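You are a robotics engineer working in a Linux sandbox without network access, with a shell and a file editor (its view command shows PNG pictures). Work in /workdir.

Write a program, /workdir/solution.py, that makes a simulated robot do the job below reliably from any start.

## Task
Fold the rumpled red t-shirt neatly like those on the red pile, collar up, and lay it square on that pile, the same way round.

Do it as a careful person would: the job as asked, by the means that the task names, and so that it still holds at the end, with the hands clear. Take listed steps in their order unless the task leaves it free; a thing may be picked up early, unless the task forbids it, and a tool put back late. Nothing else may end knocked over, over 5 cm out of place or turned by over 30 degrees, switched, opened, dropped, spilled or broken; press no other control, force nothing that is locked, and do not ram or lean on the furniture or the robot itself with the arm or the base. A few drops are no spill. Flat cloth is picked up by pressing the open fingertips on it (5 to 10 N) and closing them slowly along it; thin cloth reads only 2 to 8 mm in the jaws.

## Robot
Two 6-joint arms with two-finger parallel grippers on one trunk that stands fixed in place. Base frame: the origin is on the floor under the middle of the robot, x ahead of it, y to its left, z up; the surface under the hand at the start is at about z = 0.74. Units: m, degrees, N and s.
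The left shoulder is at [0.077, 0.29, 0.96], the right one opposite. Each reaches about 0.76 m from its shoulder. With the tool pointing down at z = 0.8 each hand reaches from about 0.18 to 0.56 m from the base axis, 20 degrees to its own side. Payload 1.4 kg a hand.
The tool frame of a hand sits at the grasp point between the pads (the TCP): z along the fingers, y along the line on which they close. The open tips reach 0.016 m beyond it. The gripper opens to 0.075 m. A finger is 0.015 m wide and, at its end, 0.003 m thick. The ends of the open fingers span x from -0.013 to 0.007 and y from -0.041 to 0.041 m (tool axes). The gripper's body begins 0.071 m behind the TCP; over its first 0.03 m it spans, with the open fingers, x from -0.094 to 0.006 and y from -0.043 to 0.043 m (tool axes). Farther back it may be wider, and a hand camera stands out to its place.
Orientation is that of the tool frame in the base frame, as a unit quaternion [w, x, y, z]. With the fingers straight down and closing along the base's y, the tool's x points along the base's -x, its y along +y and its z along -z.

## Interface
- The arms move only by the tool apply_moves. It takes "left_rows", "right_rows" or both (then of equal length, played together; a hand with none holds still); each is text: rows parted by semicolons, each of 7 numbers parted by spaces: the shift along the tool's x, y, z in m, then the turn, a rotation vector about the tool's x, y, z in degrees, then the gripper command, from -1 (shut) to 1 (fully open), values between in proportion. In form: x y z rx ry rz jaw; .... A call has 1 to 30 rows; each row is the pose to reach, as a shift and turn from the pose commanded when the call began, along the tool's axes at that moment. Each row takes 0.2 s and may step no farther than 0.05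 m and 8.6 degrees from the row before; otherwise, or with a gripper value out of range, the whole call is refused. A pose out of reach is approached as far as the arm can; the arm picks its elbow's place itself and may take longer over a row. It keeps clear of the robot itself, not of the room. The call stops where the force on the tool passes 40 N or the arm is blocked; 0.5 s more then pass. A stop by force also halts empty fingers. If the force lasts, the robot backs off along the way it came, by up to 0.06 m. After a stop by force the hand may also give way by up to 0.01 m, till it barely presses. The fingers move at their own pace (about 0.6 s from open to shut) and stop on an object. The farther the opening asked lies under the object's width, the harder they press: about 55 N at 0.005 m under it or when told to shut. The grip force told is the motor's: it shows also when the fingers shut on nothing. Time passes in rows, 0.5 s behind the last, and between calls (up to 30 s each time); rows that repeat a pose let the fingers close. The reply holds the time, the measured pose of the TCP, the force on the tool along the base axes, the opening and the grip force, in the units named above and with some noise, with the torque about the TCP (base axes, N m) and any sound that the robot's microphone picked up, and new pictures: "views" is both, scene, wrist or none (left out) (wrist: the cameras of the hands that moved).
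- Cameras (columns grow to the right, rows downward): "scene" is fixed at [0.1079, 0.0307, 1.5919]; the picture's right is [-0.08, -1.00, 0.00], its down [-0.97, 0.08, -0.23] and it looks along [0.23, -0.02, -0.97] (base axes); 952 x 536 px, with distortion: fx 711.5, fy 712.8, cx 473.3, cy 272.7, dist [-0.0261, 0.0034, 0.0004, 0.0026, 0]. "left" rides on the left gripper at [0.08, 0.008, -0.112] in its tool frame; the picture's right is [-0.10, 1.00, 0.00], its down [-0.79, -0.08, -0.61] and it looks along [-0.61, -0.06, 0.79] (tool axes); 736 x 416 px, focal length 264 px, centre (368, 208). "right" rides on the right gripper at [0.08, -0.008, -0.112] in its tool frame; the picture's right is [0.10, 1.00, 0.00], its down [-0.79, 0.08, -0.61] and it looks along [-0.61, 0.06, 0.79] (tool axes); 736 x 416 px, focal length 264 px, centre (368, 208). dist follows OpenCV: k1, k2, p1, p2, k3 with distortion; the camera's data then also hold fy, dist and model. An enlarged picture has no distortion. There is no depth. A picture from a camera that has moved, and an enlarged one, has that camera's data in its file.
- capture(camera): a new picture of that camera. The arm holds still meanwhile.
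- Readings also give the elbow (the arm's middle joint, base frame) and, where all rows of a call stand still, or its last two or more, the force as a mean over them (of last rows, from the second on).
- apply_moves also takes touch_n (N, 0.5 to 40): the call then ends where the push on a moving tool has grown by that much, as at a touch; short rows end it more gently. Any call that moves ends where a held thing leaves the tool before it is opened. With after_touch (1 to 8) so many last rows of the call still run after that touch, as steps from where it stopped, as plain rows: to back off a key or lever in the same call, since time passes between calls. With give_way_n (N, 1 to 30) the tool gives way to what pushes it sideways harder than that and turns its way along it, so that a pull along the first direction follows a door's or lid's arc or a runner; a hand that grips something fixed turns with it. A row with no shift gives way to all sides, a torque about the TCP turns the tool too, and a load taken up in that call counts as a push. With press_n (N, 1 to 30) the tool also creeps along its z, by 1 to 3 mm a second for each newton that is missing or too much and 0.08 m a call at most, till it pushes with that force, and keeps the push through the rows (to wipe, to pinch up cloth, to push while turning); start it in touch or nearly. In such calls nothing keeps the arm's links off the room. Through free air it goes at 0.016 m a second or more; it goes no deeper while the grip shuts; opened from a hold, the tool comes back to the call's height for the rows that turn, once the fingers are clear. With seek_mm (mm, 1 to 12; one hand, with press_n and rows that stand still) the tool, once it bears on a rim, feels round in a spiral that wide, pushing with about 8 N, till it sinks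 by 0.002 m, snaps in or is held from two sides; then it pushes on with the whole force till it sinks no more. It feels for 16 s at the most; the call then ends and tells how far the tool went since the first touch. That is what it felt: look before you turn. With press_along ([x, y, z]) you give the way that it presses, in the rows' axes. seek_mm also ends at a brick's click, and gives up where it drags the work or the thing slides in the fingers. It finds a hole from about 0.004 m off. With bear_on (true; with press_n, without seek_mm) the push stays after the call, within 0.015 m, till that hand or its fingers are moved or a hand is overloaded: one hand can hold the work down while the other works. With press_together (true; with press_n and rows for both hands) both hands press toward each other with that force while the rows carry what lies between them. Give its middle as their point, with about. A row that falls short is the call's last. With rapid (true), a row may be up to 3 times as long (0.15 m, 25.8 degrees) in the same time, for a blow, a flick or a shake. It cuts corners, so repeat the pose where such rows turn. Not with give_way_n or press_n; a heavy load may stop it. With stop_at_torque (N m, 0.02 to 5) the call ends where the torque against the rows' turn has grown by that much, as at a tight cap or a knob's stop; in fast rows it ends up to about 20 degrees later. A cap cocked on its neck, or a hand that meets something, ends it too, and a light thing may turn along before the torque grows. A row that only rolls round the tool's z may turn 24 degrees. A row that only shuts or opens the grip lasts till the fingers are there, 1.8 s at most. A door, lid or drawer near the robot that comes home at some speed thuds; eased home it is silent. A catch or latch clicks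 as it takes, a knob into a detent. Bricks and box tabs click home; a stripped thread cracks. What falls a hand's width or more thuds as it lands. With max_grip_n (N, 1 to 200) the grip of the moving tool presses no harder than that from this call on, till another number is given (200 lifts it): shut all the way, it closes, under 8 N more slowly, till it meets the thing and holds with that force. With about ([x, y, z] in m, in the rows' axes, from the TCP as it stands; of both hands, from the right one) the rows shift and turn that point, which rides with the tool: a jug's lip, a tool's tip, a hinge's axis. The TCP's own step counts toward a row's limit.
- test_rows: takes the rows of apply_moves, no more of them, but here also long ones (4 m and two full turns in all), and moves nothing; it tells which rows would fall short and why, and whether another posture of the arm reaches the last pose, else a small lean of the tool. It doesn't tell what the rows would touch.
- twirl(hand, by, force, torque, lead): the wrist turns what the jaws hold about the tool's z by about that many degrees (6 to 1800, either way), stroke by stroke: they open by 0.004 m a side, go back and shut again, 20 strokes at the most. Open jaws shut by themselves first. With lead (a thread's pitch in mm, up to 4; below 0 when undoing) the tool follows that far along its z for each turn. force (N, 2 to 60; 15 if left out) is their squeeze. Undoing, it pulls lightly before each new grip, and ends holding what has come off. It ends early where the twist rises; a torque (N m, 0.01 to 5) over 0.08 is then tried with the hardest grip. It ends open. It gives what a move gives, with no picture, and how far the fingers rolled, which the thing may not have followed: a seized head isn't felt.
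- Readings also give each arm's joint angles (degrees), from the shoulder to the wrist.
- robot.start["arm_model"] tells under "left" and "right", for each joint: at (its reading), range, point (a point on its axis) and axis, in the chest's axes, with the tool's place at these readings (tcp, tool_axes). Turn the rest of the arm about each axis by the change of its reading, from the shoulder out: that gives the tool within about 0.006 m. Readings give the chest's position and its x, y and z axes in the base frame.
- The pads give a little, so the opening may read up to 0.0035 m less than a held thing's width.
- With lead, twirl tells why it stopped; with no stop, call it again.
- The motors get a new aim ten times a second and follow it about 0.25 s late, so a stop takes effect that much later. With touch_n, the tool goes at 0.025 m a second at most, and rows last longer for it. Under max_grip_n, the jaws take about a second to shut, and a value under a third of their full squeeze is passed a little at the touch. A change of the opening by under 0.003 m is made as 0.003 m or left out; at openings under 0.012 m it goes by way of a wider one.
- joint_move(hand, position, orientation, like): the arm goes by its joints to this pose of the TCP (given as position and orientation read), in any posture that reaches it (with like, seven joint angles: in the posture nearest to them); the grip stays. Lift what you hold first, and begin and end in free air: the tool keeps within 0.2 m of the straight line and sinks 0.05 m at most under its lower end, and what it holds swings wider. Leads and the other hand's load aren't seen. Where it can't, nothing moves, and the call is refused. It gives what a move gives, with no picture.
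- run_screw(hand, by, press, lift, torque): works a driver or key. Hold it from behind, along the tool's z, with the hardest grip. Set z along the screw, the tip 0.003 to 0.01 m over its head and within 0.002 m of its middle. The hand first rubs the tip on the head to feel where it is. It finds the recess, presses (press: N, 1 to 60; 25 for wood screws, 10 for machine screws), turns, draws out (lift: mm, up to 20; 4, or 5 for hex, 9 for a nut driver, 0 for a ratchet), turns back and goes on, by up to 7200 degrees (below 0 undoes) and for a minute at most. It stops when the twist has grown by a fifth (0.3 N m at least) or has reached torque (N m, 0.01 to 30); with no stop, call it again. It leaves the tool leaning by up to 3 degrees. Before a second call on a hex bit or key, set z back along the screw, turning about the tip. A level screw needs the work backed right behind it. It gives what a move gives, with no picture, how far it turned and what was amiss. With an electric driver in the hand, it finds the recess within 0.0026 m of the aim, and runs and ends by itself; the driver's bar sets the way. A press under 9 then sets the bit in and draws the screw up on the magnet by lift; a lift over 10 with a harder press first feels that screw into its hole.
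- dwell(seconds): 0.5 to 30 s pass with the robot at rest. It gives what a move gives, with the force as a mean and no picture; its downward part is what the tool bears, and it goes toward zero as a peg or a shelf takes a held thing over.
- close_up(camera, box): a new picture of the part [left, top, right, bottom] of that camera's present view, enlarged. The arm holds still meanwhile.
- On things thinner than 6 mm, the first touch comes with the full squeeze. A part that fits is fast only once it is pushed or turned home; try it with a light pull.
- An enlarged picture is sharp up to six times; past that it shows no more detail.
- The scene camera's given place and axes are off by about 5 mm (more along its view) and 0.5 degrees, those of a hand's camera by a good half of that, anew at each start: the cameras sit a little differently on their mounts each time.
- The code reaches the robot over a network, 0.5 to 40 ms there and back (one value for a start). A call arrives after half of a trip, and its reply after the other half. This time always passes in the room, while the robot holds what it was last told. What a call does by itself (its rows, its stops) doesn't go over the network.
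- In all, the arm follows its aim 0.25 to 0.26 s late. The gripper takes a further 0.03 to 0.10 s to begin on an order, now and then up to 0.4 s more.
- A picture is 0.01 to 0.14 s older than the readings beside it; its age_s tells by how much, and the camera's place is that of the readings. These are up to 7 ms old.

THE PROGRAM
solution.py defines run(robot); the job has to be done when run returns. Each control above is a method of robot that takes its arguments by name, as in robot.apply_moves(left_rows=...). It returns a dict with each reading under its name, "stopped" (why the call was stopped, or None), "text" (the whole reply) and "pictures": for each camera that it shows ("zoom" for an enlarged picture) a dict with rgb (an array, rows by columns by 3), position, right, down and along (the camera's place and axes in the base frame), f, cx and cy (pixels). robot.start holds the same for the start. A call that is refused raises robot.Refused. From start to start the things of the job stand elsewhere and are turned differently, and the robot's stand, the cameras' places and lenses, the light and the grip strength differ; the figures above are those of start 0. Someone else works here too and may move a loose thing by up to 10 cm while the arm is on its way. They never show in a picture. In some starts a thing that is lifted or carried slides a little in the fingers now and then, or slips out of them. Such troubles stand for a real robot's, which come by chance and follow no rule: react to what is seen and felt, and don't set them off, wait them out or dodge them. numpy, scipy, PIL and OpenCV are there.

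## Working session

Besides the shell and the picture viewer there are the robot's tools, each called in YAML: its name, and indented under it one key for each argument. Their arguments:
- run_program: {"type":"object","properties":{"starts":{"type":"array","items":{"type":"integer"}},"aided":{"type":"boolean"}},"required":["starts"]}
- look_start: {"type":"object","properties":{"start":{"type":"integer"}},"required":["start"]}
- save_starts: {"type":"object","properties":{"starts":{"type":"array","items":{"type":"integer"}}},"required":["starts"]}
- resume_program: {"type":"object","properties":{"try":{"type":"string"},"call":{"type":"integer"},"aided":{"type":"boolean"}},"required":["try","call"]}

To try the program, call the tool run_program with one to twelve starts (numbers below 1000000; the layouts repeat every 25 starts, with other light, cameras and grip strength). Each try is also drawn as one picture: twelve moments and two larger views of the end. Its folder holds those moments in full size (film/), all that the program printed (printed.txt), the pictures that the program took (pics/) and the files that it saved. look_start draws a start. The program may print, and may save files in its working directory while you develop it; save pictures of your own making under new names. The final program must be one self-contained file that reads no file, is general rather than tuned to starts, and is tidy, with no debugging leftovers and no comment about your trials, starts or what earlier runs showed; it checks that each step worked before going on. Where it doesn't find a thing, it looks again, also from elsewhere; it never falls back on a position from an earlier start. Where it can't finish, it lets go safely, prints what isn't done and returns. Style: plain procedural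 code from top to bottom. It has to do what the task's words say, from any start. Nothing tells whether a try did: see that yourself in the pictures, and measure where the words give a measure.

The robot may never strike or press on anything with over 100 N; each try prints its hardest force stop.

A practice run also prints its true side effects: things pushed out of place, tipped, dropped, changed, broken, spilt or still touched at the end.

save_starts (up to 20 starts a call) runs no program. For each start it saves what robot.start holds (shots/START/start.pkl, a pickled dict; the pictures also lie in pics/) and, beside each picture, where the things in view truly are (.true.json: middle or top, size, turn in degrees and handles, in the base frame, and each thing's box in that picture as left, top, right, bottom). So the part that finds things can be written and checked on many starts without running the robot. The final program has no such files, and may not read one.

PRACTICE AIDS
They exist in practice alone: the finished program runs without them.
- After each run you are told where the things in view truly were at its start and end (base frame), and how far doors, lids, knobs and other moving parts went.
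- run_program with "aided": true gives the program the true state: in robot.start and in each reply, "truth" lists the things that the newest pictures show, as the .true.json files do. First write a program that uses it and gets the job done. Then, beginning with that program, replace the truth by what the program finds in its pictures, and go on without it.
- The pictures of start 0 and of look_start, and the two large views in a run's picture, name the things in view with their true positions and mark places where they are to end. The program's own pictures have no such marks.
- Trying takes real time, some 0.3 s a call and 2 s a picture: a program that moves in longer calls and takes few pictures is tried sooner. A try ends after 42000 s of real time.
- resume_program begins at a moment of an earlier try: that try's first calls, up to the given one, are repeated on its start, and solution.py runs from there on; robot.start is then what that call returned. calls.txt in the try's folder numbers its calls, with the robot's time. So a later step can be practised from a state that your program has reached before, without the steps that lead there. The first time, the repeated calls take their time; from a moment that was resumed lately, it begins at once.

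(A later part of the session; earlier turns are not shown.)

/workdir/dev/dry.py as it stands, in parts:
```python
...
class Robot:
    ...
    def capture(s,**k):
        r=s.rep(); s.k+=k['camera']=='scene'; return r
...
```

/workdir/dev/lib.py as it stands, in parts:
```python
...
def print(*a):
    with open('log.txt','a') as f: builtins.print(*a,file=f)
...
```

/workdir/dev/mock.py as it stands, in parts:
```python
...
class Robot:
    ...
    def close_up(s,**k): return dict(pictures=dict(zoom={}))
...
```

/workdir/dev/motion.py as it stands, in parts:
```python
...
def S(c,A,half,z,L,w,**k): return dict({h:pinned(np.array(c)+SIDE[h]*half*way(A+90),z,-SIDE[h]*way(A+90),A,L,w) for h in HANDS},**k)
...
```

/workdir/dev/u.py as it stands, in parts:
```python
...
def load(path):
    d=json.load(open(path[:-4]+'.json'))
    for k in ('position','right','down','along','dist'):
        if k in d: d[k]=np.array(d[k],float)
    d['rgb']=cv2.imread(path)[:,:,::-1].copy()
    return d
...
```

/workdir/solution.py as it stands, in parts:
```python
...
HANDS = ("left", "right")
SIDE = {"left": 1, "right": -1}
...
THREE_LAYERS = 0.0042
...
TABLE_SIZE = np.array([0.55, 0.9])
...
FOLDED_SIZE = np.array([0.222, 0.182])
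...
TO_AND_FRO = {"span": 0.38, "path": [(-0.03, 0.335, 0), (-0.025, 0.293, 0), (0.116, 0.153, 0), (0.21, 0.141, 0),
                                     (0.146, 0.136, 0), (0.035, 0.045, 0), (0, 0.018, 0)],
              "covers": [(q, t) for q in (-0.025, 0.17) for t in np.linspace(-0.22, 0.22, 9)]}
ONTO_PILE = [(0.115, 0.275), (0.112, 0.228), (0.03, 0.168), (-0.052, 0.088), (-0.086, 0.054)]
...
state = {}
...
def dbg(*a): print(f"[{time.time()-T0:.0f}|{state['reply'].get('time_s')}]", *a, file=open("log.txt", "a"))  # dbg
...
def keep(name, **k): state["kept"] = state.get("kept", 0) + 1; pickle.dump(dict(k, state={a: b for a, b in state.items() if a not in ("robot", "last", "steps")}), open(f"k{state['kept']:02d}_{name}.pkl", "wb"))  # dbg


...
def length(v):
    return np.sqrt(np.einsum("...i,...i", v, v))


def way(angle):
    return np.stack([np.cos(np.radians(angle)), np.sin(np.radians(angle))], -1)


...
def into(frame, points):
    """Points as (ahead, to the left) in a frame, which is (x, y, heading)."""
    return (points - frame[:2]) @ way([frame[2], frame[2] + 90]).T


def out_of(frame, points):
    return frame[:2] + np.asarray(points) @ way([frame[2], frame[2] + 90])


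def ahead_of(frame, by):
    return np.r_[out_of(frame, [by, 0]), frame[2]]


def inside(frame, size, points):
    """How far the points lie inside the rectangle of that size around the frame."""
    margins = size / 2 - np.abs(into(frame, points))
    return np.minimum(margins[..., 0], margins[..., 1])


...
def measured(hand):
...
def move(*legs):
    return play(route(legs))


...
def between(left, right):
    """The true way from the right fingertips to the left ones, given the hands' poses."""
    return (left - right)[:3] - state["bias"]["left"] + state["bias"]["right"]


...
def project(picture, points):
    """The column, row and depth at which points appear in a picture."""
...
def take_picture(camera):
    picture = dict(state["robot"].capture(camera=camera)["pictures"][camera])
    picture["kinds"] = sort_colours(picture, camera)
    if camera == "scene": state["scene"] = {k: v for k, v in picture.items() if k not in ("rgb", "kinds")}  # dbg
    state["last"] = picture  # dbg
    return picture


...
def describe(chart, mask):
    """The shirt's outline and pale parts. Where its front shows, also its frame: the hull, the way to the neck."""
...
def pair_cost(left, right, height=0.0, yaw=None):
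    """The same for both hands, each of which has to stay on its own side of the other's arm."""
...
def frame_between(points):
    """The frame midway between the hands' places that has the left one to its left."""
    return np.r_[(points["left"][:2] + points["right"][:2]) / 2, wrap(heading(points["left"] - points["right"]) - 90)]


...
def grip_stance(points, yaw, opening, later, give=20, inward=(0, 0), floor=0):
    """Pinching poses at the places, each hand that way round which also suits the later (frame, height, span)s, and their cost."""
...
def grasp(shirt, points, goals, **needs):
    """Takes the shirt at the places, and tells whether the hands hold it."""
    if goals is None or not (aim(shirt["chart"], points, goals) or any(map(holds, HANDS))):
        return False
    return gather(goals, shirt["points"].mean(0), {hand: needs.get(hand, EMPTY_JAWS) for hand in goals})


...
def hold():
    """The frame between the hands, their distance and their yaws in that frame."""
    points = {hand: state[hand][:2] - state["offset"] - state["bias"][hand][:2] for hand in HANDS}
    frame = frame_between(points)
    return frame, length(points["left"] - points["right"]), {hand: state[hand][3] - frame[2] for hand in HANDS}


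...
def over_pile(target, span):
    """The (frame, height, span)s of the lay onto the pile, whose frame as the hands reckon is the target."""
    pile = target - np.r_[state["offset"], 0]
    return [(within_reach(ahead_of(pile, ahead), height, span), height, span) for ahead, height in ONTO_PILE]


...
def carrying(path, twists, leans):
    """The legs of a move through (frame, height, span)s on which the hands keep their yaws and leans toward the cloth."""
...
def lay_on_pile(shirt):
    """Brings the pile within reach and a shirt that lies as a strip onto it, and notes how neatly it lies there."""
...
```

View /workdir/pics/a.png

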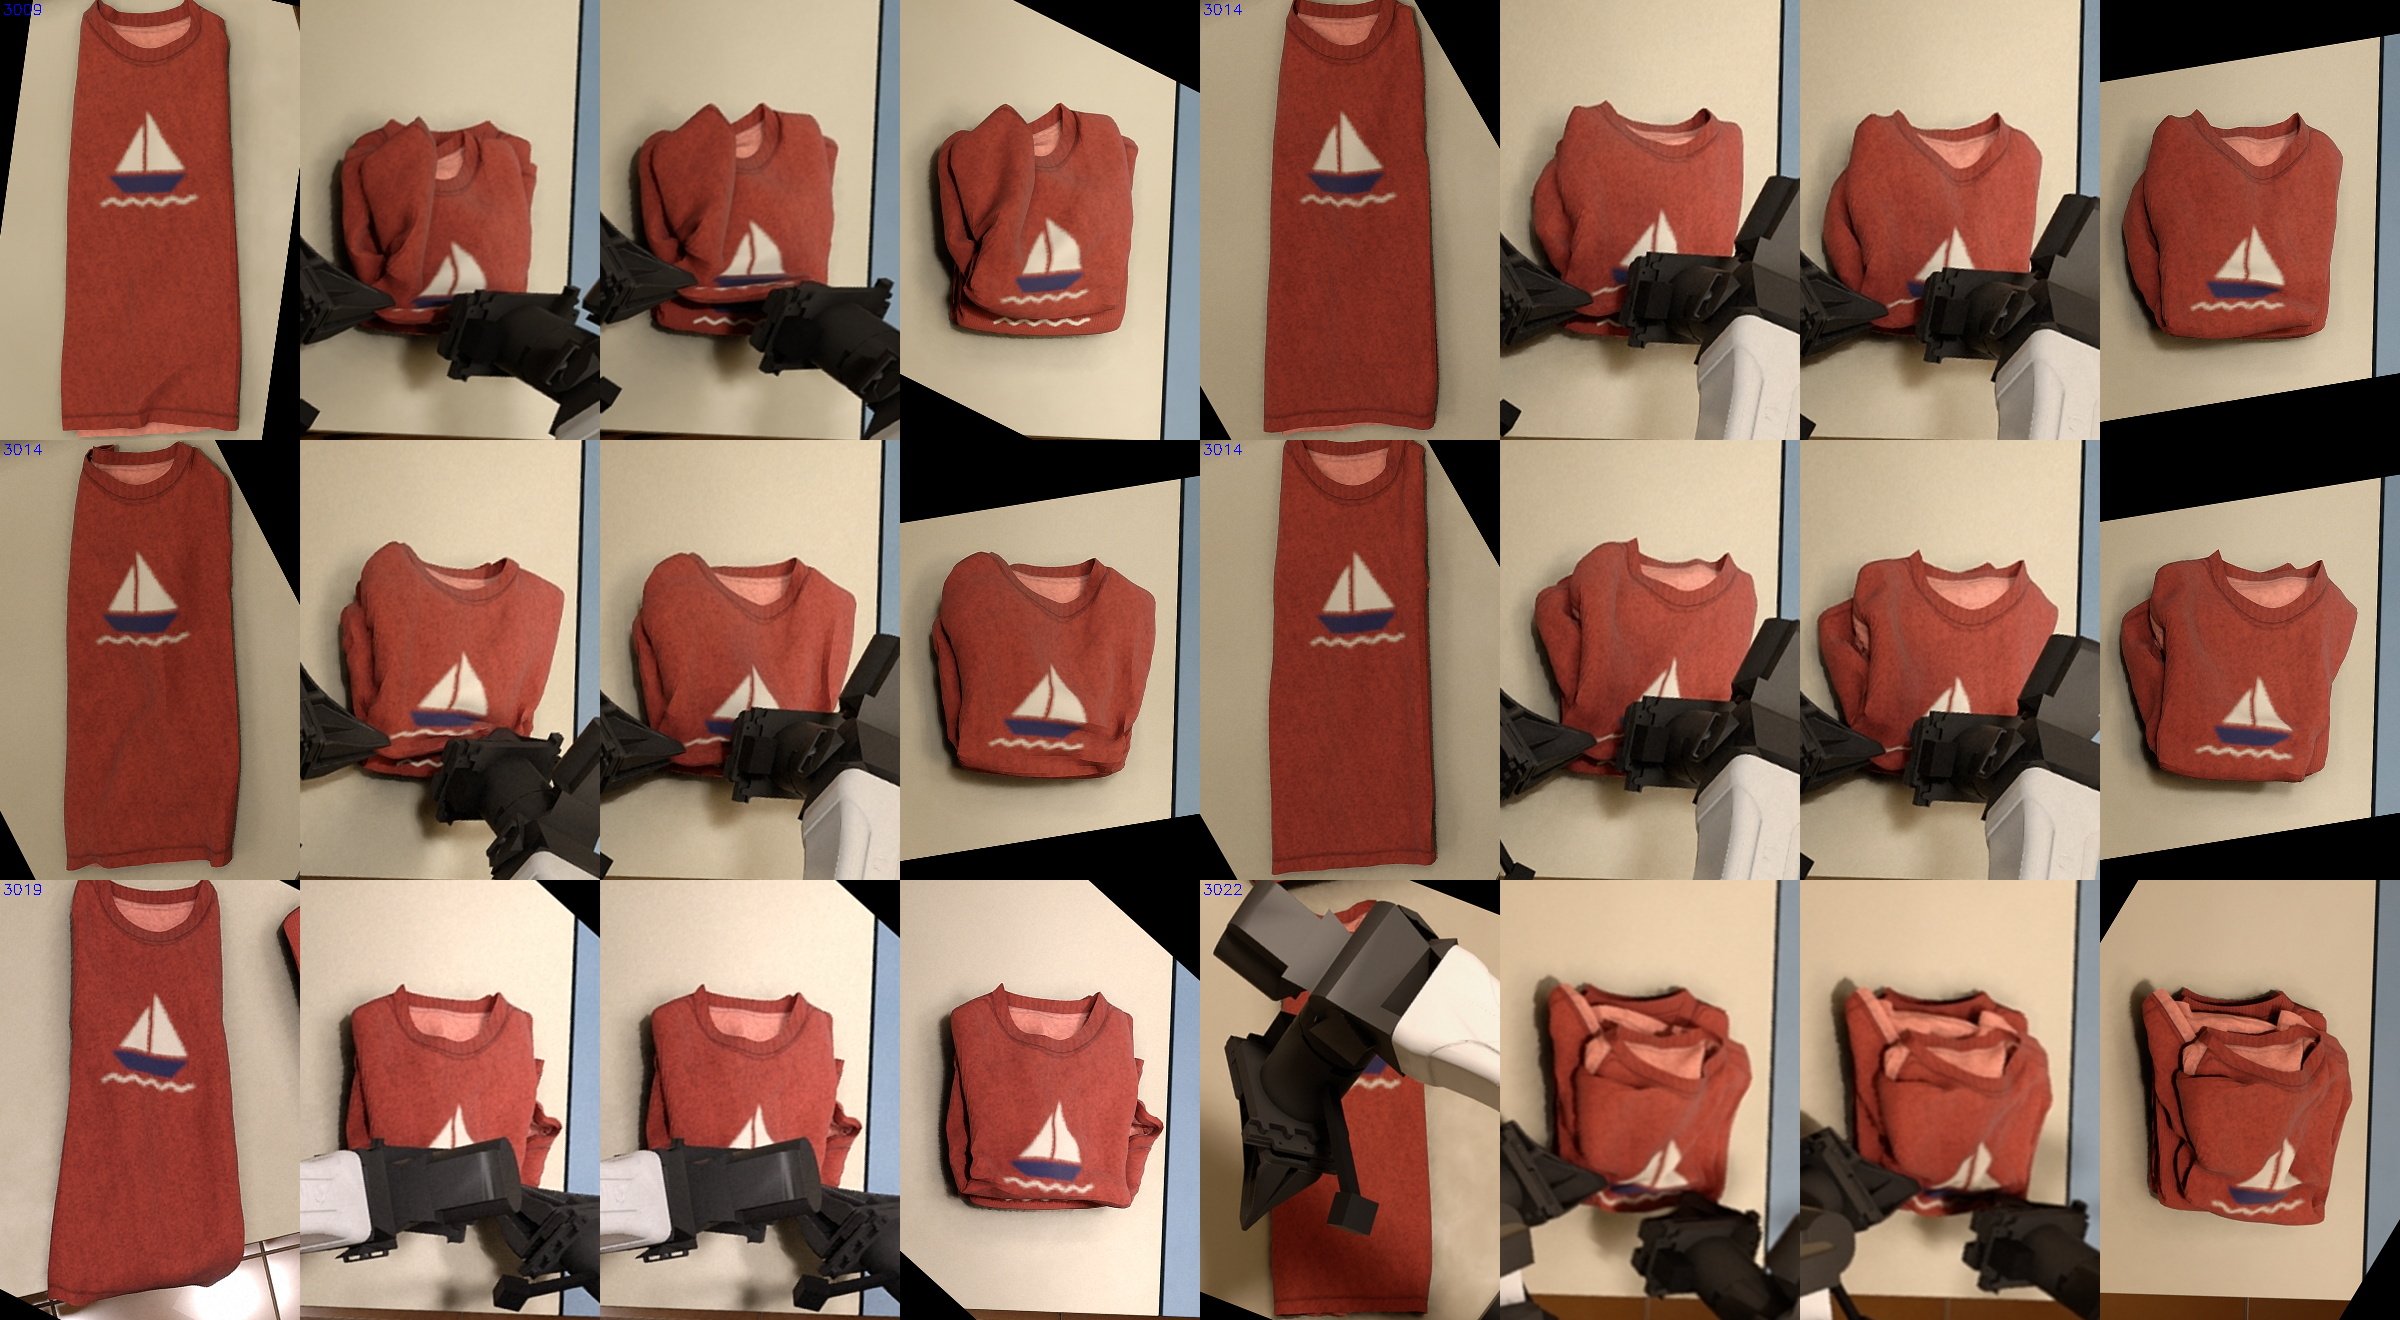

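```bash
cd /workdir; cat dev/cv.py | head -30; python3 dev/cv.py 5 050_start3019 050_start3009; grep -E 'plan|stance' runs/050_start3019/log.txt | dev/f 170 | head -30; grep -E 'SIDES|HEM|CUFFS|OPEN|marks|JUDGE|ONTO|SHAKE|TAKE|strip' runs/048_start1715/log.txt | dev/f 170
```

```text
"cv.py run... : the charts that the program made"
import sys,glob,pickle; sys.path.insert(0,'/workdir'); sys.path.insert(0,'/workdir/dev')
import numpy as np, cv2, solution as S, u, lv
T=[]
for d in sys.argv[2:]:
  for f in sorted(glob.glob('/workdir/runs/'+d+'/k*_look.pkl')+glob.glob('/workdir/runs/'+d+'/k*_final.pkl')):
    k=pickle.load(open(f,'rb')); S.state.clear(); S.state.update(k['state'])
    if 'chart' in k:
        im=np.uint8([[0,0,0],[200,200,200],[160,0,0],[150,170,255],[40,40,190]])[k['chart']]
        if k['mask'] is not None: im[k['mask']&~S.shrunk(k['mask'],1)]=(0,255,0)
        c=int((S.state['table'][1]+0.8)/0.002); im=im[:360,max(c-220,0):max(c-220,0)+440][::-1,::-1].copy()
    elif k.get('strip zoom'): im=lv.top(k['strip zoom'],k['fold']+[0,0,90],0.006,440,0.00115)[40:400].copy()
    else: continue
    cv2.putText(im,f.split('start')[1][:8],(2,16),0,0.6,(255,0,0),2); T.append(im)
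u.tile(T,int(sys.argv[1]),'/workdir/pics/a.png')
[6|3.2] stance {'right': ([72 11 33])} [(50 50) (1 1)]
[205|14.2] stance {'left': ([17 . .])} [(1 1) (0 0)]
[476|24.4] stance {'right': ([71 2 5])} [(2 2) (0 0)]
[772|36.2] stance {'left': ([16 5 1])} [(1 1) (0 0)]
[1102|43.5] plan [.459 -.123 26.033] -> [.315 .34 -37.5] side 1 cost 8.2
[1432|58.0] plan [.486 .209 -57.255] -> [.57 .3 -7.5] side -1 cost 13.1
[1432|58.0] stance {'left': ([-57 14 -21]) 'right': ([-57 . -.])} [(4 1) (4 1) (8 4) (8 4)]
[1762|85.1] plan [.356 .361 -4.081] -> [.405 .24 -60] side 1 cost 39.9
[1762|85.1] plan [.5 .343 -6.082] -> [.48 .12 -52.5] side -1 cost 50.9
[1762|85.1] stance {'left': ([86 . .]) 'right': ([86 2 25])} [(2 1) (19 14) (6 1) (23 15)]
[2242|113.2] stance {'left': ([-58 16 -25]) 'right': ([108 -13 38])} [(67 53) (70 54) (55 47) (56 48)]
[2242|113.2] stance {'left': ([-58 16 -25]) 'right': ([-72 -8 24])} [(67 53) (68 53) (54 47) (54 47)]
[2243|113.2] stance {'left': ([-58 19 -30]) 'right': ([-72 -8 24])} [(70 54) (71 53) (56 47) (55 47)]
[2243|113.2] stance {'left': ([-58 21 -34]) 'right': ([-72 -8 24])} [(74 56) (74 54) (56 49) (54 47)]
[2243|113.2] stance {'left': ([-58 21 -34]) 'right': ([-72 -9 28])} [(79 58) (82 58) (58 51) (53 47)]
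[13|2.8] OPEN HEAP 158.3060176084821 [.282 -.107]
[1850|36.0] strip? [.406 -.015 63.555] [.392 -.008 60.596] widths [.154 .201 .211 .226 .251 .269 .284 .326 .366 .422 .42 .396] ends [-.223 .187] neck [.155 .009] [2434 19
[1850|36.0] CUFFS {'left': ([.286 .179]) 'right': ([.601 -.05])} .6918071357718778
[2629|59.1] strip? [.526 -. 10.94] [.527 -.001 8.889] widths [.308 .308 .31 .315 .318 .318 .32 .355 .422 .456 .471 .407] ends [-.244 .168] neck [.142 -.003] [2482 2228]
[2629|59.1] SIDES [.527 -.006 7.136] {'left': ([.658 .106]) 'right': ([.303 .047])} 6.500191816563822 .312112654981357
[3066|83.6] strip? [.472 -.009 16.141] [.474 -.021 11.82] widths [.158 .159 .159 .16 .162 .163 .163 .163 .163 .161 .162 .161] ends [-.249 .179] neck [.156 -.014] []
[3086|89.4] ONTO PILE [.437 -.021 16.141] [.377 -.342 .335]
[3746|107.7] marks [.081 -.03] wanted [.081 np.float64(-.011357072680986773)]
[4170|114.0] marks [.082 -.011] wanted [.081 np.float64(-.011357072680986773)]
[4248|122.3] JUDGE size [232.064 210.29] low [-116.942 -89.428] high [115.122 120.862] out 6 neck [84.462 -1.203] hull [-79.109 9.281] miss 30
[4248|122.3] TAKE OFF [.26 -.336 .335]
[4689|146.6] strip? [.328 -.037 .443] [.327 -.052 -5.654] widths [. . . . . . . .168 .174 .186 .2 .22] ends [-.033 .181] neck [.156 -.021] []
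[4689|146.6] SHAKE {'left': ([.475 .059]) 'right': ([.485 -.133])} right False .041816
[4989|170.0] strip? [.451 -.051 -5.764] [.45 -.026 2.583] widths [.205 .241 .257 .258 .264 .27 .268 .266 .309 .336 .348 .344] ends [-.232 .193] neck [.148 .041] [2441 120
[4989|170.0] SIDES [.451 -.042 -1.003] {'left': ([.61  -.108]) 'right': ([.237 -.077])} 12.841859004212207 .3488562301853276
[4989|170.0] SIDES [.451 -.042 -1.003] {'right': ([.61  -.108]) 'left': ([.237 -.077])} .8218728915584627 3.319110766728195
[5240|192.5] strip? [.463 -.025 -14.357] [.462 -.031 -11.631] widths [.17 .169 .166 .167 .167 .169 .17 .17 .169 .169 .165 .161] ends [-.247 .18] neck [.156 .002] []
[5256|198.4] ONTO PILE [.428 -.015 -14.357] [.376 -.341 .729]
[5616|216.5] marks [.081 -.019] wanted [.081 np.float64(-.005029684127336877)]
[5867|223.2] marks [.081 -.013] wanted [.081 np.float64(-.005029684127336877)]
[5943|230.3] JUDGE size [239.751 197.999] low [-116.683 -97.03] high [123.068 100.969] out 12 neck [85.467 -.175] hull [-70.826 5.026] miss 18
```

View /workdir/pics/a.png

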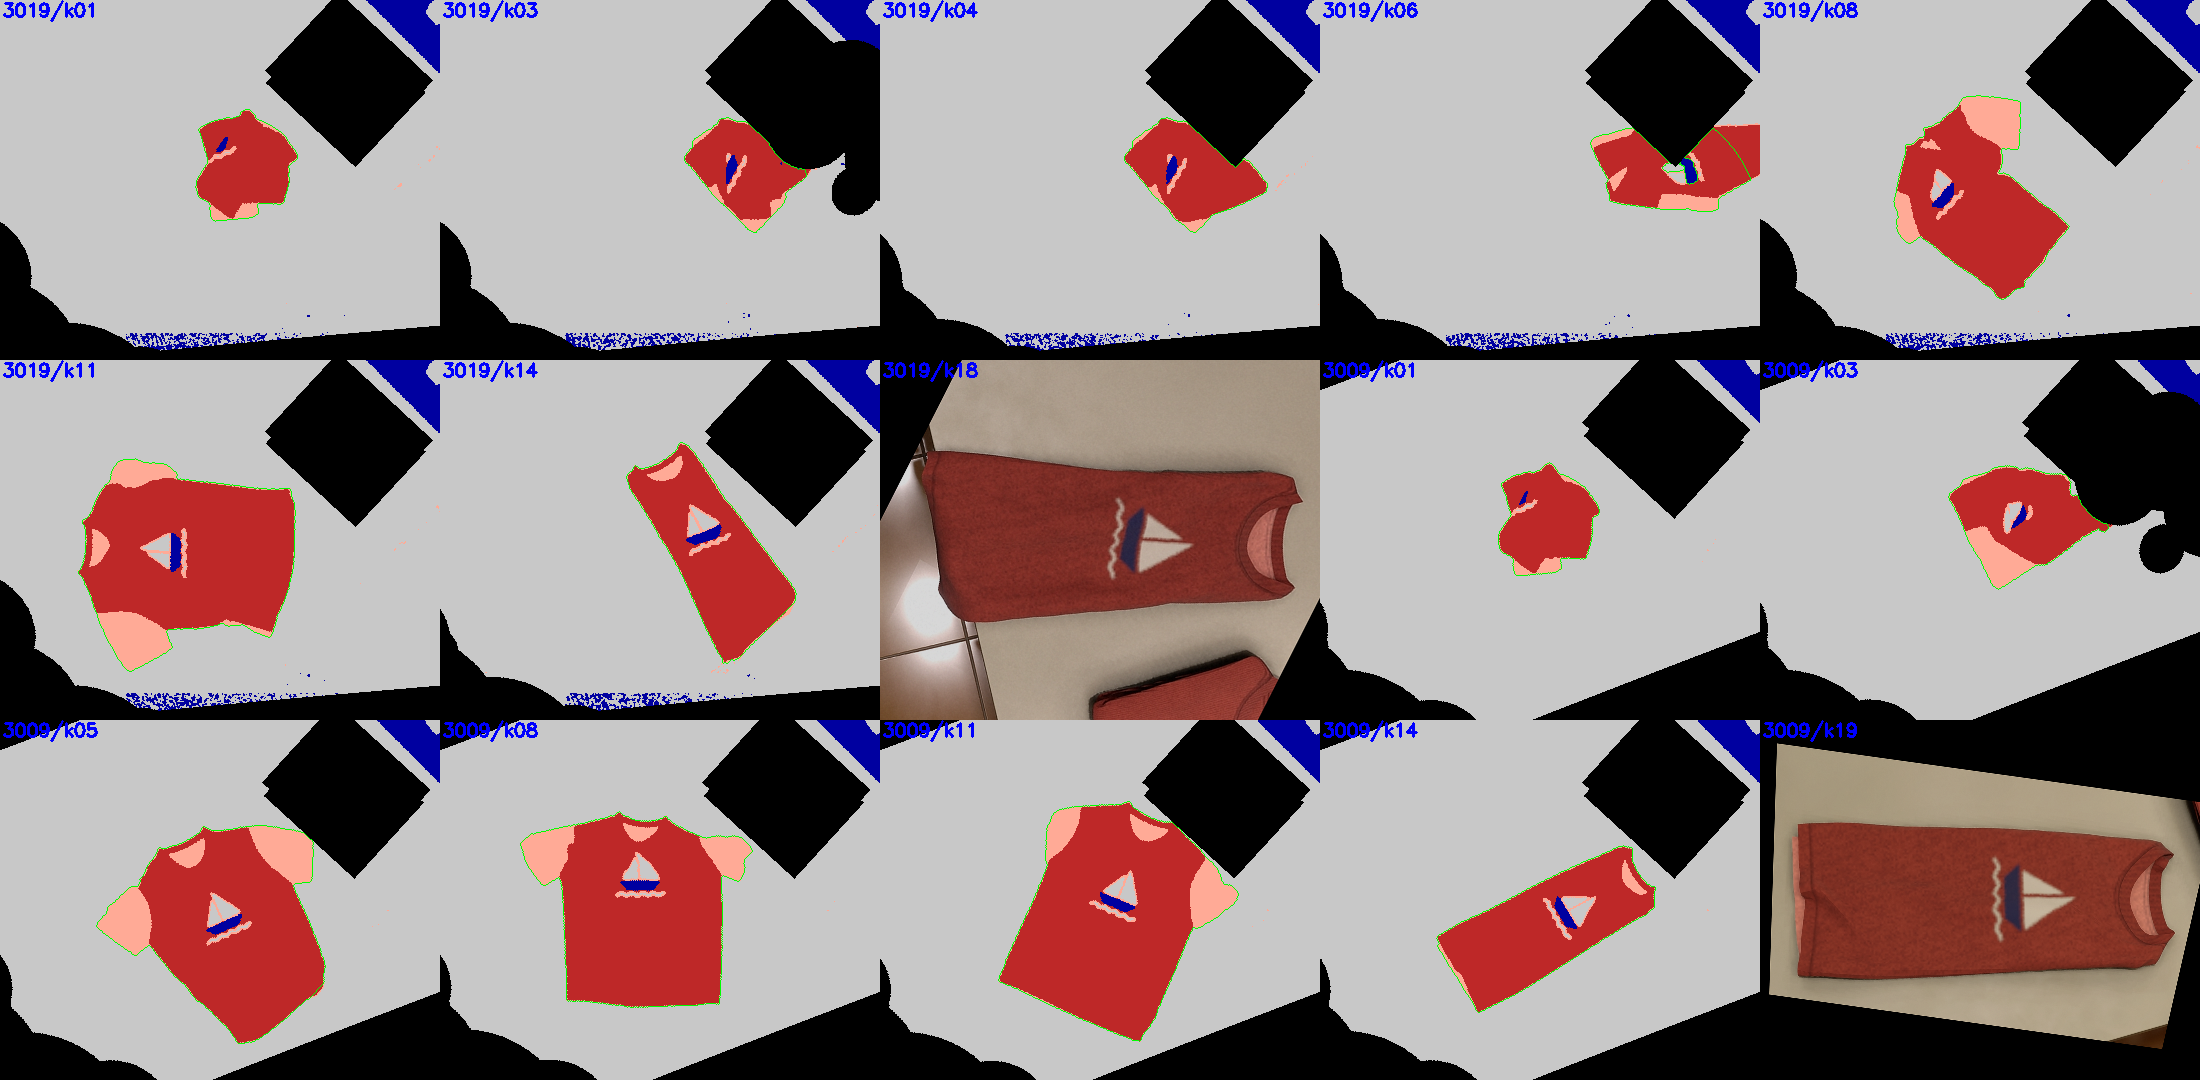

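```bash
cd /workdir; for r in 3009 3014 3711; do echo == $r; awk '/insets/{p=1} p{print} /JUDGE/{if(p)exit}' runs/050_start$r/log.txt | grep -v 'stance\|pile felt' | dev/f 230; done
```

```text
== 3009
[2022|112.4] insets [-48 -57]
[2026|116.2] |r [.628 -.093 1.023] [-62 30 50] e=[-1 1 -.] F=[-6.3 .0 -1.1] w=.0 
[2030|119.0] |r [.63 -.004 .829] [49 30 30] e=[-1 1 2] F=[-1.7 -1.1 1.4] w=.0 
[2031|119.0] ONTO PILE [.41 .249 -60.99] [.654 .022 46.56]
[2033|121.4] |l [.499 .303 .802] [29 . .] e=[-1 . 2] F=[-4.7 -.6 2.3] w=.0751 |r [.307 .196 .803] [27 10 20] e=[-1 -1 3] F=[3.6 6.1 .1] w=.0751 
[2034|121.4] register left offset [-.006 .005 .] [-.6 .1 2.4] fit .93
[2035|121.4] register right offset [-.003 .003 .001] [-1.1 -.2 .6] fit .95
[2036|122.6] |l [.45 .28 .791] [29 -18 -9] e=[-. 1 1] F=[-10.0 -.5 1.9] w=.0751 |r [.356 .224 .793] [29 30 18] e=[-2 -1 3] F=[2.0 3.1 1.5] w=.0751 
[2068|123.9] |l [.45 .278 .751] [29 -18 -10] e=[-. -2 9] F=[-1.0 .5 7.4] w=.0748 |r [.36 .226 .749] [29 31 18] e=[2 2 7] F=[-4.1 -7.1 5.5] w=.0748 
[2097|124.7] |r [.362 .227 .749] [29 32 18] e=[4 3 9] F=[.8 .9 7.5] w=.0748 
[2167|126.4] |l [.445 .274 .751] [30 -19 -11] e=[-4 -4 8] F=[8.6 .8 3.9] w=.0071 |r [.362 .229 .749] [28 32 19] e=[6 6 8] F=[1.9 3.9 3.2] w=.0075 
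[2206|127.2] |l [.45 .278 .765] [29 -18 -10] e=[-1 -1 .] F=[-8.8 -.7 .6] w=.0068 |r [.359 .223 .764] [29 31 18] e=[1 -1 -1] F=[-.4 -1.7 -2.3] w=.0071 
[2327|132.9] |l [.661 .123 1.019] [99 79 -.] e=[-2 -. -5] F=[-3.3 .5 .8] w=.0068 |r [.748 .045 1.022] [128 68 53] e=[-5 8 1] F=[-2.9 1.4 2.2] w=.0068 
[2417|136.5] |l [.551 .006 .8] [82 70 -38] e=[1 3 -3] F=[.9 -1.2 3.9] w=.0068 |r [.631 -.074 .8] [133 18 22] e=[-8 8 -1] F=[-12.5 -1.7 1.0] w=.0068 
[2420|136.5] marks [.045 -.002] wanted [.071 np.float64(-.0031270877668372185)]
[2508|140.2] |l [.662 .121 1.019] [100 79 -.] e=[-1 -1 -5] F=[3.7 -.9 -2.1] w=.0068 |r [.749 .044 1.021] [128 68 52] e=[-4 7 -1] F=[11.3 7.6 -.1] w=.0065 
[2600|144.4] |l [.566 .02 .802] [82 70 -39] e=[1 3 -2] F=[.1 -.4 2.6] w=.0068 |r [.647 -.06 .802] [136 18 32] e=[-8 8 1] F=[-7.1 -.2 -.7] w=.0044 
[2602|144.4] marks [.075 .] wanted [.071 np.float64(-.0031270877668372185)]
[2640|148.8] |l [.202 .561 .959] [82 . .] e=[2 1 -1] F=[3.4 5.3 1.2] w=.0337 |r [.142 -.58 .961] [-4 -. .] e=[2 -. 1] F=[-.1 -3.2 1.1] w=.0343 
[2644|152.2] |r [.629 -.092 1.023] [-62 30 50] e=[1 2 -.] F=[-2.7 -1.0 .9] w=.0 
[2645|152.2] JUDGE size [233.219 191.035] low [-115.127 -83.928] high [118.091 107.107] out 4 neck [76.311 18.005] hull [-54.423 18.566] miss 19 [102.724 101.062]
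== 3014
[2424|139.0] insets [-42 -47]
[2429|142.9] |r [.617 -.086 1.025] [-61 30 50] e=[-1 -. 2] F=[-7.6 -.5 -1.6] w=.0 
[2431|145.6] |r [.622 .01 .828] [47 30 30] e=[-1 -. 1] F=[-2.1 -2.0 1.1] w=.0 
[2432|145.6] ONTO PILE [.39 .259 -64.085] [.657 .031 45.571]
[2434|148.1] |l [.485 .316 .802] [26 . -.] e=[. -2 2] F=[-.1 -.5 2.6] w=.075 |r [.287 .22 .8] [24 10 20] e=[1 -1 .] F=[3.5 7.4 .7] w=.0747 
[2436|148.1] register left offset [-.006 .009 .] [.6 -.3 -1.1] fit .88
[2436|148.1] register right offset [.001 .015 .003] [-2.8 1.1 -.1] fit .89
[2436|148.1] !! arms -.002
[2438|149.6] |l [.438 .293 .792] [26 -19 -10] e=[. . .] F=[-9.7 -.8 1.2] w=.075 |r [.344 .25 .791] [26 35 19] e=[. . .] F=[-3.8 -12.7 .8] w=.0747 ['left hand out of reach approached as far as the arm can: row 4 (row 4: the arm wou
[2455|150.9] |l [.424 .289 .75] [26 -24 -12] e=[-5 -1 8] F=[-6.2 -1.0 7.8] w=.0749 |r [.355 .265 .761] [24 39 22] e=[11 14 19] F=[-3.4 -7.4 14.0] w=.0747 
[2491|152.6] |l [.42 .288 .75] [26 -24 -12] e=[-8 -1 7] F=[7.6 .7 2.0] w=.0075 |r [.356 .268 .762] [24 39 22] e=[14 18 19] F=[-1.6 -7.1 10.9] w=.0062 
[2514|153.5] |l [.427 .29 .764] [26 -23 -12] e=[-3 -1 -1] F=[-.9 -.9 -.6] w=.0074 |r [.349 .258 .767] [25 37 20] e=[5 7 2] F=[4.1 11.8 -2.0] w=.0062 
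[2634|159.4] |l [.667 .122 1.013] [95 78 -9] e=[-1 3 -10] F=[-4.1 .7 -1.5] w=.007 |r [.742 .068 1.034] [129 68 55] e=[-9 17 5] F=[-16.6 -3.8 1.3] w=.0061 
[2767|163.2] |l [.555 .007 .803] [86 70 -29] e=[. 3 1] F=[2.8 -1.9 -.3] w=.0069 |r [.637 -.048 .811] [137 19 23] e=[-1 16 3] F=[-12.0 -1.0 3.3] w=.0054 
[2768|163.2] marks [.087 -.003] wanted [.071 np.float64(.0036385913453542912)]
[2883|166.9] |l [.667 .122 1.016] [95 79 -9] e=[-1 3 -7] F=[4.6 -2.8 -3.2] w=.007 |r [.744 .065 1.031] [130 67 55] e=[-7 15 2] F=[-14.7 -5.5 1.5] w=.0054 
[2942|170.7] |l [.542 .001 .805] [86 71 -30] e=[-. 2 3] F=[3.0 -1.8 1.2] w=.0069 |r [.625 -.055 .811] [136 19 23] e=[-1 14 3] F=[4.1 4.8 1.8] w=.0054 
[2944|170.7] marks [.073 .] wanted [.071 np.float64(.0036385913453542912)]
[2971|175.1] |l [.201 .564 .96] [86 -. -.] e=[1 4 .] F=[-.9 -1.0 -.6] w=.0339 |r [.14 -.581 .956] [-4 . .] e=[. -1 -4] F=[.0 -3.2 1.7] w=.0344 
[2975|178.4] |r [.618 -.083 1.022] [-61 30 50] e=[. 3 -2] F=[7.0 -.1 1.2] w=.0 
[2975|178.4] JUDGE size [220.449 209.559] low [-117.828 -92.82] high [102.621 116.739] out 7 neck [59.527 -8.102] hull [-73.197 25.607] miss 28 [90 94.92]
== 3711
[2118|110.5] insets [-56 -65 -75 -84 -93]
[2122|114.1] |r [.388 -.38 1.03] [38 20 -40] e=[. . -2] F=[-2.6 -1.4 -1.4] w=.0 
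[2125|116.3] |r [.393 -.333 .828] [1 . -.] e=[-1 2 1] F=[-2.4 .4 1.4] w=.0 
[2126|116.3] ONTO PILE [.466 .019 16.774] [.432 -.344 .598]
[2129|119.2] |l [.437 .14 .801] [-73 . -.] e=[-. 5 1] F=[.2 -.4 2.5] w=.075 |r [.501 -.075 .801] [-73 -. .] e=[. . 1] F=[1.0 1.1 2.7] w=.075 
[2130|119.2] register left offset [.001 .014 .001] [.4 -.3 .8] fit .86
[2131|119.2] register right offset [.001 .002 .002] [.8 1 1.1] fit .98
[2132|121.1] |l [.457 .071 .792] [-73 11 -38] e=[. 1 2] F=[6.4 -.7 -2.2] w=.075 |r [.479 -.014 .79] [-73 -8 29] e=[1 -1 .] F=[-7.4 -1.1 2.5] w=.075 
[2155|122.4] |l [.458 .07 .743] [-73 11 -38] e=[1 . 1] F=[-5.3 1.6 3.3] w=.075 |r [.479 -.011 .749] [-73 -8 30] e=[1 2 7] F=[-5.3 -1.9 6.2] w=.075 
[2186|123.2] |l [.458 .069 .741] [-73 12 -38] e=[2 -. 3] F=[-.5 .0 4.1] w=.075 
[2209|123.9] |l [.46 .067 .74] [-73 12 -39] e=[3 -2 5] F=[-1.5 .6 5.5] w=.075 
[2225|124.7] |l [.461 .064 .739] [-73 12 -40] e=[5 -5 6] F=[-3.5 1.5 8.6] w=.075 |r [.479 -.01 .748] [-73 -8 31] e=[. 3 8] F=[-3.0 -.8 5.9] w=.075 
[2269|126.3] |l [.463 .064 .74] [-74 12 -40] e=[8 -7 6] F=[4.1 -1.5 .5] w=.0085 |r [.477 -.007 .749] [-73 -8 31] e=[-. 5 8] F=[-2.7 -.7 4.5] w=.0079 
[2287|127.1] |l [.459 .069 .764] [-73 11 -39] e=[3 -1 -1] F=[1.3 -.3 -4.8] w=.0084 |r [.477 -.012 .765] [-73 -8 29] e=[-1 2 -.] F=[6.0 1.9 -1.4] w=.0077 
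[2403|132.0] |l [.548 -.299 1.006] [-149 30 -79] e=[1 1 -2] F=[-8.5 9.3 .3] w=.008 |r [.545 -.383 1.021] [-81 30 30] e=[-4 2 -1] F=[-8.6 5.2 -3.3] w=.0074 
[2520|136.3] |l [.353 -.304 .797] [-98 22 -42] e=[7 -2 10] F=[1.8 -1.9 2.0] w=.0077 |r [.349 -.388 .802] [-83 21 30] e=[2 -1 1] F=[.6 -.3 2.3] w=.0074 
[2522|136.3] marks [.077 -.004] wanted [.071 np.float64(-.0027032064021856963)]
[2568|141.2] |l [.195 .561 .959] [-8 -. .] e=[-5 1 -1] F=[1.6 1.9 -.9] w=.0337 |r [.141 -.58 .959] [-84 . .] e=[1 -. -1] F=[-.3 -.3 -1.1] w=.0344 
[2572|144.6] |r [.387 -.378 1.033] [38 20 -40] e=[-1 3 1] F=[-2.2 -1.2 -.8] w=.0 
[2573|144.6] JUDGE size [211.825 188.546] low [-112.284 -87.302] high [99.541 101.244] out 8 neck [68.267 4.165] hull [-76.843 2.082] miss 11 [99.555 98.862]
```

```bash
cd /workdir; ls runs/050_start3009/film runs/050_start3009/pics | head -80; cat runs/050_start3009/calls.txt | cut -c1-100 | tail -28
```

```text
runs/050_start3009/film:
00_0s.png
01_10s.png
02_20s.png
03_38s.png
04_57s.png
05_67s.png
06_89s.png
07_95s.png
08_112s.png
09_136s.png
10_144s.png
11_156s.png

runs/050_start3009/pics:
000_left.json
000_left.png
000_right.json
000_right.png
000_scene.json
000_scene.png
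002_scene.json
002_scene.png
003_scene.json
003_scene.png
005_right.json
005_right.png
012_scene.json
012_scene.png
014_left.json
014_left.png
029_scene.json
029_scene.png
031_left.json
031_left.png
032_right.json
032_right.png
047_scene.json
047_scene.png
049_left.json
049_left.png
050_right.json
050_right.png
066_scene.json
066_scene.png
068_left.json
068_left.png
069_right.json
069_right.png
082_scene.json
082_scene.png
083_zoom.json
083_zoom.png
085_right.json
085_right.png
088_right.json
088_right.png
090_left.json
090_left.png
091_right.json
091_right.png
101_scene.json
101_scene.png
105_scene.json
105_scene.png
107_zoom.json
107_zoom.png
110_right.json
110_right.png
65 102.4 s apply_moves
66 108.0 s apply_moves
67 112.4 s apply_moves
68 112.4 s capture
69 112.8 s close_up
70 116.2 s apply_moves
71 116.2 s capture
72 119.0 s apply_moves
73 119.0 s capture
74 121.4 s apply_moves
75 121.4 s capture
76 121.5 s capture
77 122.6 s apply_moves
78 123.9 s apply_moves
79 124.7 s apply_moves
80 126.4 s apply_moves
81 127.2 s apply_moves
82 132.9 s apply_moves
83 136.5 s apply_moves
84 136.5 s capture
85 140.2 s apply_moves
86 144.4 s apply_moves
87 144.4 s capture
88 148.8 s apply_moves
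89 148.8 s close_up
90 152.2 s apply_moves
91 152.2 s capture
92 155.6 s apply_moves
```

```bash
cd /workdir; cat dev/exp_head.py | head -40; cat dev/x.sh; ls runs | tr '\n' ' '; grep -n -B3 -A3 '139.0 s' runs/050_start3014/calls.txt; ls runs/050_start3014/k1[0-9]*; head -3 runs/050_start3014/calls.txt
```

```text
def resume(robot, n, pkl=None):
    st = pickle.load(open(f"/workdir/shots/{n}/start.pkl", "rb"))
    state.update(robot=robot, reply=st, offset=np.zeros(2), doubt=0.015, misfits=0, mounts={}, round=0)
    for hand in HANDS:
        state[hand] = measured(hand)
        picture, axes = st["pictures"][hand], tool_axes(state[hand])[0]
        state["mounts"][hand] = (picture["position"] - state[hand][:3]) @ axes, camera_axes(picture) @ axes, picture["f"]
    if pkl: state.update(pickle.load(open("/workdir/runs/" + pkl, "rb"))["state"])
    state["reply"] = robot.start
    for hand in HANDS: state[hand] = measured(hand)
    if not pkl: survey()
def finish(**k):
    take_picture("scene")
    keep("final", zoom=zoom(out_of(state["pile"], [(a, b) for a in (-0.15, 0.15) for b in (-0.14, 0.14)])), **k)
def zoom(points):
    c, r, _ = project(state["scene"], np.c_[points, np.full(len(points), 0.77)])
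    box = [int(max(c.min() - 10, 0)), int(max(r.min() - 10, 0)), int(min(c.max() + 10, 951)), int(min(r.max() + 10, 535))]
    if box[2] - box[0] > 60 and box[3] - box[1] > 60: return dict(state["robot"].close_up(camera="scene", box=box)["pictures"]["zoom"])
#!/bin/bash
cd /workdir; (cat src/?_*.py; echo; cat dev/exp_head.py /tmp/x.py) > solution.py; python3 -c "import solution"
004_start0 005_start0 006_start0 006_start100 006_start125 006_start25 006_start50 006_start75 007_start0 008_start0 008_start100 008_start125 008_start150 008_start175 008_start25 008_start50 008_start75 009_start0 009_start25 009_start50 009_start75 010_start0 010_start25 010_start50 010_start75 011_start0 011_start25 011_start50 011_start75 012_start50 013_start50 014_start50 015_start0 015_start25 015_start50 015_start75 016_start25 017_start50 018_start50 019_start50 020_start50 021_start50 022_start100 022_start125 022_start150 022_start175 023_start100 024_start100 025_start100 026_start100 027_start100 028_start100 029_start100 030_start100 031_start100 032_start100 033_start100 034_start100 035_start100 036_start100 037_start100 038_start100 039_start100 040_start201 040_start204 040_start205 040_start211 040_start212 040_start215 041_start100 042_start100 043_start300 043_start302 043_start309 043_start401 043_start405 043_start411 043_start504 043_start512 043_start513 043_start608 043_start615 043_start621 044_start700 044_start808 044_start809 044_start813 044_start901 044_start905 045_start1000 045_start1001 045_start1005 045_start911 045_start913 045_start915 046_start1100 046_start1109 046_start1122 046_start1202 046_start1203 046_start1213 047_start1306 047_start1309 047_start1312 047_start1322 047_start1702 047_start1715 048_start1306 048_start1309 048_start1312 048_start1322 048_start1702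 048_start1715 049_start2008 049_start2013 049_start2014 049_start2019 049_start2020 049_start2022 050_start3009 050_start3014 050_start3019 050_start3020 050_start3022 050_start3711 76-76 127.9 s apply_moves
77-77 128.8 s apply_moves
78-78 134.6 s apply_moves
79:79 139.0 s apply_moves
80:80 139.0 s capture
81-81 139.5 s close_up
82-82 142.9 s apply_moves
83-83 142.9 s capture
runs/050_start3014/k10_aim.pkl
runs/050_start3014/k11_look.pkl
runs/050_start3014/k12_aim.pkl
runs/050_start3014/k13_aim.pkl
runs/050_start3014/k14_look.pkl
runs/050_start3014/k15_aim.pkl
runs/050_start3014/k16_aim.pkl
runs/050_start3014/k17_look.pkl
runs/050_start3014/k18_aim.pkl
runs/050_start3014/k19_aim.pkl
1 3.2 s apply_moves
2 3.2 s capture
3 3.4 s capture
```

```bash
cd /workdir; for r in runs/02[3-9]_* runs/03*; do echo $r $(stat -c %y $r/solution.py | cut -c12-19) $(stat -c %y $r/film.png | cut -c12-19) first: $(head -1 $r/log.txt | cut -c1-14) last: $(tail -1 $r/log.txt | cut -c1-14) calls $(wc -l < $r/calls.txt); done; cat runs/039_start100/calls.txt | head -3;  cat runs/039_start100/printed.txt | head
```

```text
runs/023_start100 10:42:12 00:00:00 first: two {'left': last: truth {'own calls 43
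runs/024_start100 11:14:00 00:00:00 first: two {'left': last: truth {'own calls 61
runs/025_start100 11:28:21 00:00:00 first: [13] t=85.8 lr last: truth {'own calls 49
runs/026_start100 11:29:56 00:00:00 first: [14] t=85.9 lr last: truth {'own calls 60
runs/027_start100 11:44:48 00:00:00 first: [15] t=85.9 lr last: truth {'own calls 63
runs/028_start100 12:01:36 00:00:00 first: two {'left': last: truth {'own calls 38
runs/029_start100 12:08:02 00:00:00 first: two {'left': last: truth {'own calls 47
runs/030_start100 12:18:56 00:00:00 first: two {'left': last: truth {'own calls 38
runs/031_start100 12:30:31 00:00:00 first: [33] t=82.6 lr last: truth {'own calls 52
runs/032_start100 12:54:18 00:00:00 first: [76] t=83.2 lr last: truth {'own calls 45
runs/033_start100 13:08:27 00:00:00 first: [81] t=83.2 lr last: truth {'own calls 44
runs/034_start100 13:21:03 00:00:00 first: [42] t=83.2 lr last: truth {'own calls 45
runs/035_start100 13:41:16 00:00:00 first: [39] t=82.4 lr last: truth {'own calls 49
runs/036_start100 13:53:23 00:00:00 first: [42] t=81.5 lr last: truth {'own calls 53
runs/037_start100 14:10:45 00:00:00 first: two {'left': last: truth {'own calls 57
runs/038_start100 14:56:17 00:00:00 first: left (array([[ last: truth {'own calls 52
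runs/039_start100 15:11:26 00:00:00 first: two {'left': last: truth {'own calls 50
1 2.8 s apply_moves
2 2.8 s capture
3 2.9 s capture
```

```bash
cd /workdir; cat > /tmp/pl.py <<'EOF'
import sys,pickle,numpy as np; sys.path.insert(0,'/workdir'); import solution as S
from solution import *
S.dbg=lambda *a:0
k=pickle.load(open('/workdir/runs/'+sys.argv[1],'rb')); state.update(k['state']); state['offset']=np.zeros(2); state['bias']={h:np.zeros(3) for h in HANDS}
T=state['table']; lay=TO_AND_FRO; side=1
print('table',T,'pile',state['pile'])
def sf(frame,upper,side):
    ahead,aside=side*way(frame[2]),way(frame[2]+90); c=[]
    for toward,height,_ in (lay["path"][0], max(lay["path"][1:]), lay["path"][-1]):
        m=frame[:2]+toward*ahead; c.append(pair_cost(m+.19*aside,m-.19*aside,height))
    pl=np.array([frame[:2]+a*ahead+b*aside for a,b in lay['covers']])
    return c,(-inside(state['pile'],FOLDED_SIZE,pl)).min(),inside(T,TABLE_SIZE,pl).min()
for hd in (-75,-60,-50,-40,-30,-20):
  res=[]
  for x in np.arange(.32,.54,.02):
    for y in np.arange(.14,.36,.02):
      fold=np.array([x,y,hd]); 
      for side in (1,-1):
        fr=np.r_[out_of(fold,[0,-side*0.08]),hd+90]
        c,dp,dt=sf(fr,'right',side)
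        if dp>0.0 and dt>0 and sum(c)<45: res.append((sum(c),fold,side,c,dp,dt))
  res.sort(key=lambda r:r[0])
  for s,fold,side,c,dp,dt in res[:7]:
    out=[]
    for inset in (.035,.045,.055):
        span=.16-2*inset; pts={h:out_of(fold,[0,SIDE[h]*span/2]) for h in HANDS}
        g,cost=grip_stance(pts,hd+90,.075,[],6,(30,10))
        out.append((round(cost),g and [int(round(g[h][4:6]@way(hd+90)))*-SIDE[h] for h in HANDS]))
    print(fold,side,np.round(c),round(dp,3),round(dt,3),out)
EOF
python3 /tmp/pl.py 050_start3014/k17_look.pkl | dev/f 200
```

```text
table [.486 .277 45.249] pile [.652 .025 46.571]
[.42 .28 -75] 1 [. . .] .018 .029 [(62 None) (76 None) (205 None)]
[.42 .3 -75] 1 [. . .] .032 .043 [(181 None) (201 None) (222 None)]
[.44 .28 -75] 1 [. . .] .004 .043 [(187 None) (205 None) (218 None)]
[.44 .3 -75] -1 [. . .] .01 .07 [(203 None) (220 None) (232 None)]
[.42 .26 -75] 1 [. . .] .005 .015 [(28 [15 39]) (46 [20 39]) (78 None)]
[.42 .28 -75] -1 [. . .] .011 .042 [(62 None) (76 None) (205 None)]
[.42 .3 -75] -1 [. . .] .024 .056 [(181 None) (201 None) (222 None)]
[.42 .28 -60] -1 [. 1 .] .012 .086 [(6 [20 39]) (24 [25 39]) (60 None)]
[.42 .3 -60] -1 [. . .] .026 .1 [(34 [20 39]) (55 [24 39]) (189 None)]
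[.42 .28 -60] 1 [1 . .] .016 .071 [(6 [20 39]) (24 [25 39]) (60 None)]
[.42 .3 -60] 1 [. 2 .] .03 .086 [(34 [20 39]) (55 [24 39]) (189 None)]
[.42 .26 -60] 1 [2 . .] .003 .057 [(1 [20 40]) (5 [25 40]) (35 [25 39])]
[.42 .32 -60] -1 [2 . 1] .04 .114 [(64 None) (194 None) (217 None)]
[.44 .28 -60] 1 [. 3 .] .002 .085 [(35 [15 39]) (57 None) (193 None)]
[.42 .26 -50] -1 [1 11 .] .009 .107 [(1 [20 40]) (3 [25 40]) (11 [30 40])]
[.42 .28 -50] -1 [4 8 1] .022 .121 [(1 [20 40]) (10 [25 40]) (34 [30 40])]
[.44 .28 -50] -1 [13 1 5] .008 .135 [(9 [20 40]) (28 [25 40]) (70 None)]
[.42 .3 -50] -1 [12 5 5] .036 .135 [(20 [20 40]) (39 [25 39]) (61 None)]
[.46 .26 -50] -1 [15 . 7] .002 .135 [(16 [15 40]) (38 [20 40]) (60 None)]
[.42 .26 -50] 1 [18 5 .] .01 .092 [(1 [20 40]) (3 [25 40]) (11 [30 40])]
[.42 .28 -50] 1 [13 13 .] .024 .106 [(1 [20 40]) (10 [25 40]) (34 [30 40])]
[.42 .24 -40] -1 [6 16 2] .001 .094 [(0 [30 30]) (1 [30 35]) (4 [35 40])]
[.4 .22 -40] -1 [. 40 .] .001 .066 [(0 [30 25]) (1 [30 35]) (4 [35 40])]
[.42 .26 -40] -1 [16 19 7] .014 .108 [(1 [25 35]) (1 [30 40]) (5 [35 40])]
```

View /workdir/runs/050_start3009/film/09_136s.png

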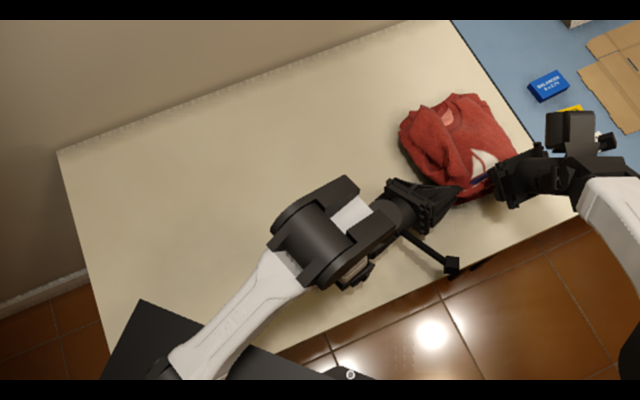

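```bash
cd /workdir; cp -r src /tmp/src_050; cp solution.py /tmp/sol50.py; cat > dev/exp_head.py <<'EOF'

def resume(robot, pkl):
    k = pickle.load(open("/workdir/runs/" + pkl, "rb"))
    state.clear(); state.update(k["state"]); state.update(robot=robot, steps=[], kept=0)
    state["reply"] = robot.start
    return describe(k["chart"], k["mask"])
SNAPS = []
def snap(name):
    tip = (measured("left") + measured("right"))[:3] / 2
    c, r, _ = project(state["scene"], tip[None])
    box = [int(max(c[0] - 170, 0)), int(max(r[0] - 130, 0)), int(min(c[0] + 170, 951)), int(min(r[0] + 130, 535))]
    row = [state["robot"].capture(camera=h)["pictures"][h]["rgb"] for h in HANDS] + [state["robot"].close_up(camera="scene", box=box)["pictures"]["zoom"]["rgb"]]
    row = np.hstack([cv2.resize(i[..., ::-1], (w, 330), interpolation=cv2.INTER_AREA) for i, w in zip(row, (584, 584, 432))])
    cv2.putText(row, name, (4, 20), 0, 0.7, (0, 255, 0), 2); SNAPS.append(row); cv2.imwrite("snaps.png", np.vstack(SNAPS))
EOF
cat > /tmp/x.py <<'EOF'
def carry_to_pile(shirt, points, goals, target):
    dbg("ONTO PILE", frame_between(points), target)
    if not grasp(shirt, points, goals, left=THREE_LAYERS, right=THREE_LAYERS):
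        return False
    start, _, twists = hold()
    span = length(between(*map(measured, HANDS))[:2]) + 0.001 + 0.00012 * abs(target[2] - start[2])
    dbg("span", span, state["bias"])
    leans = {hand: into(np.r_[0, 0, start[2]], state[hand][4:6]) + [20, 0] for hand in HANDS}
    lift = [(start, 0.03, span), (start, 0.25, span), ((start + ahead_of(target, ONTO_PILE[0][0])) / 2, 0.28, span)]
    legs = carrying(lift + over_pile(target, span), twists, leans)
    for i, part in enumerate((legs[1:2], legs[2:3], legs[3:4], legs[4:6], legs[6:])):
        move(*part); snap(str(i))
    keep("laid", scene=take_picture("scene"), pile=state["pile"])
    return True
def run(robot):
    lay_on_pile(resume(robot, "050_start3014/k17_look.pkl"))
EOF
dev/x.sh
```

```text
(no output)
```

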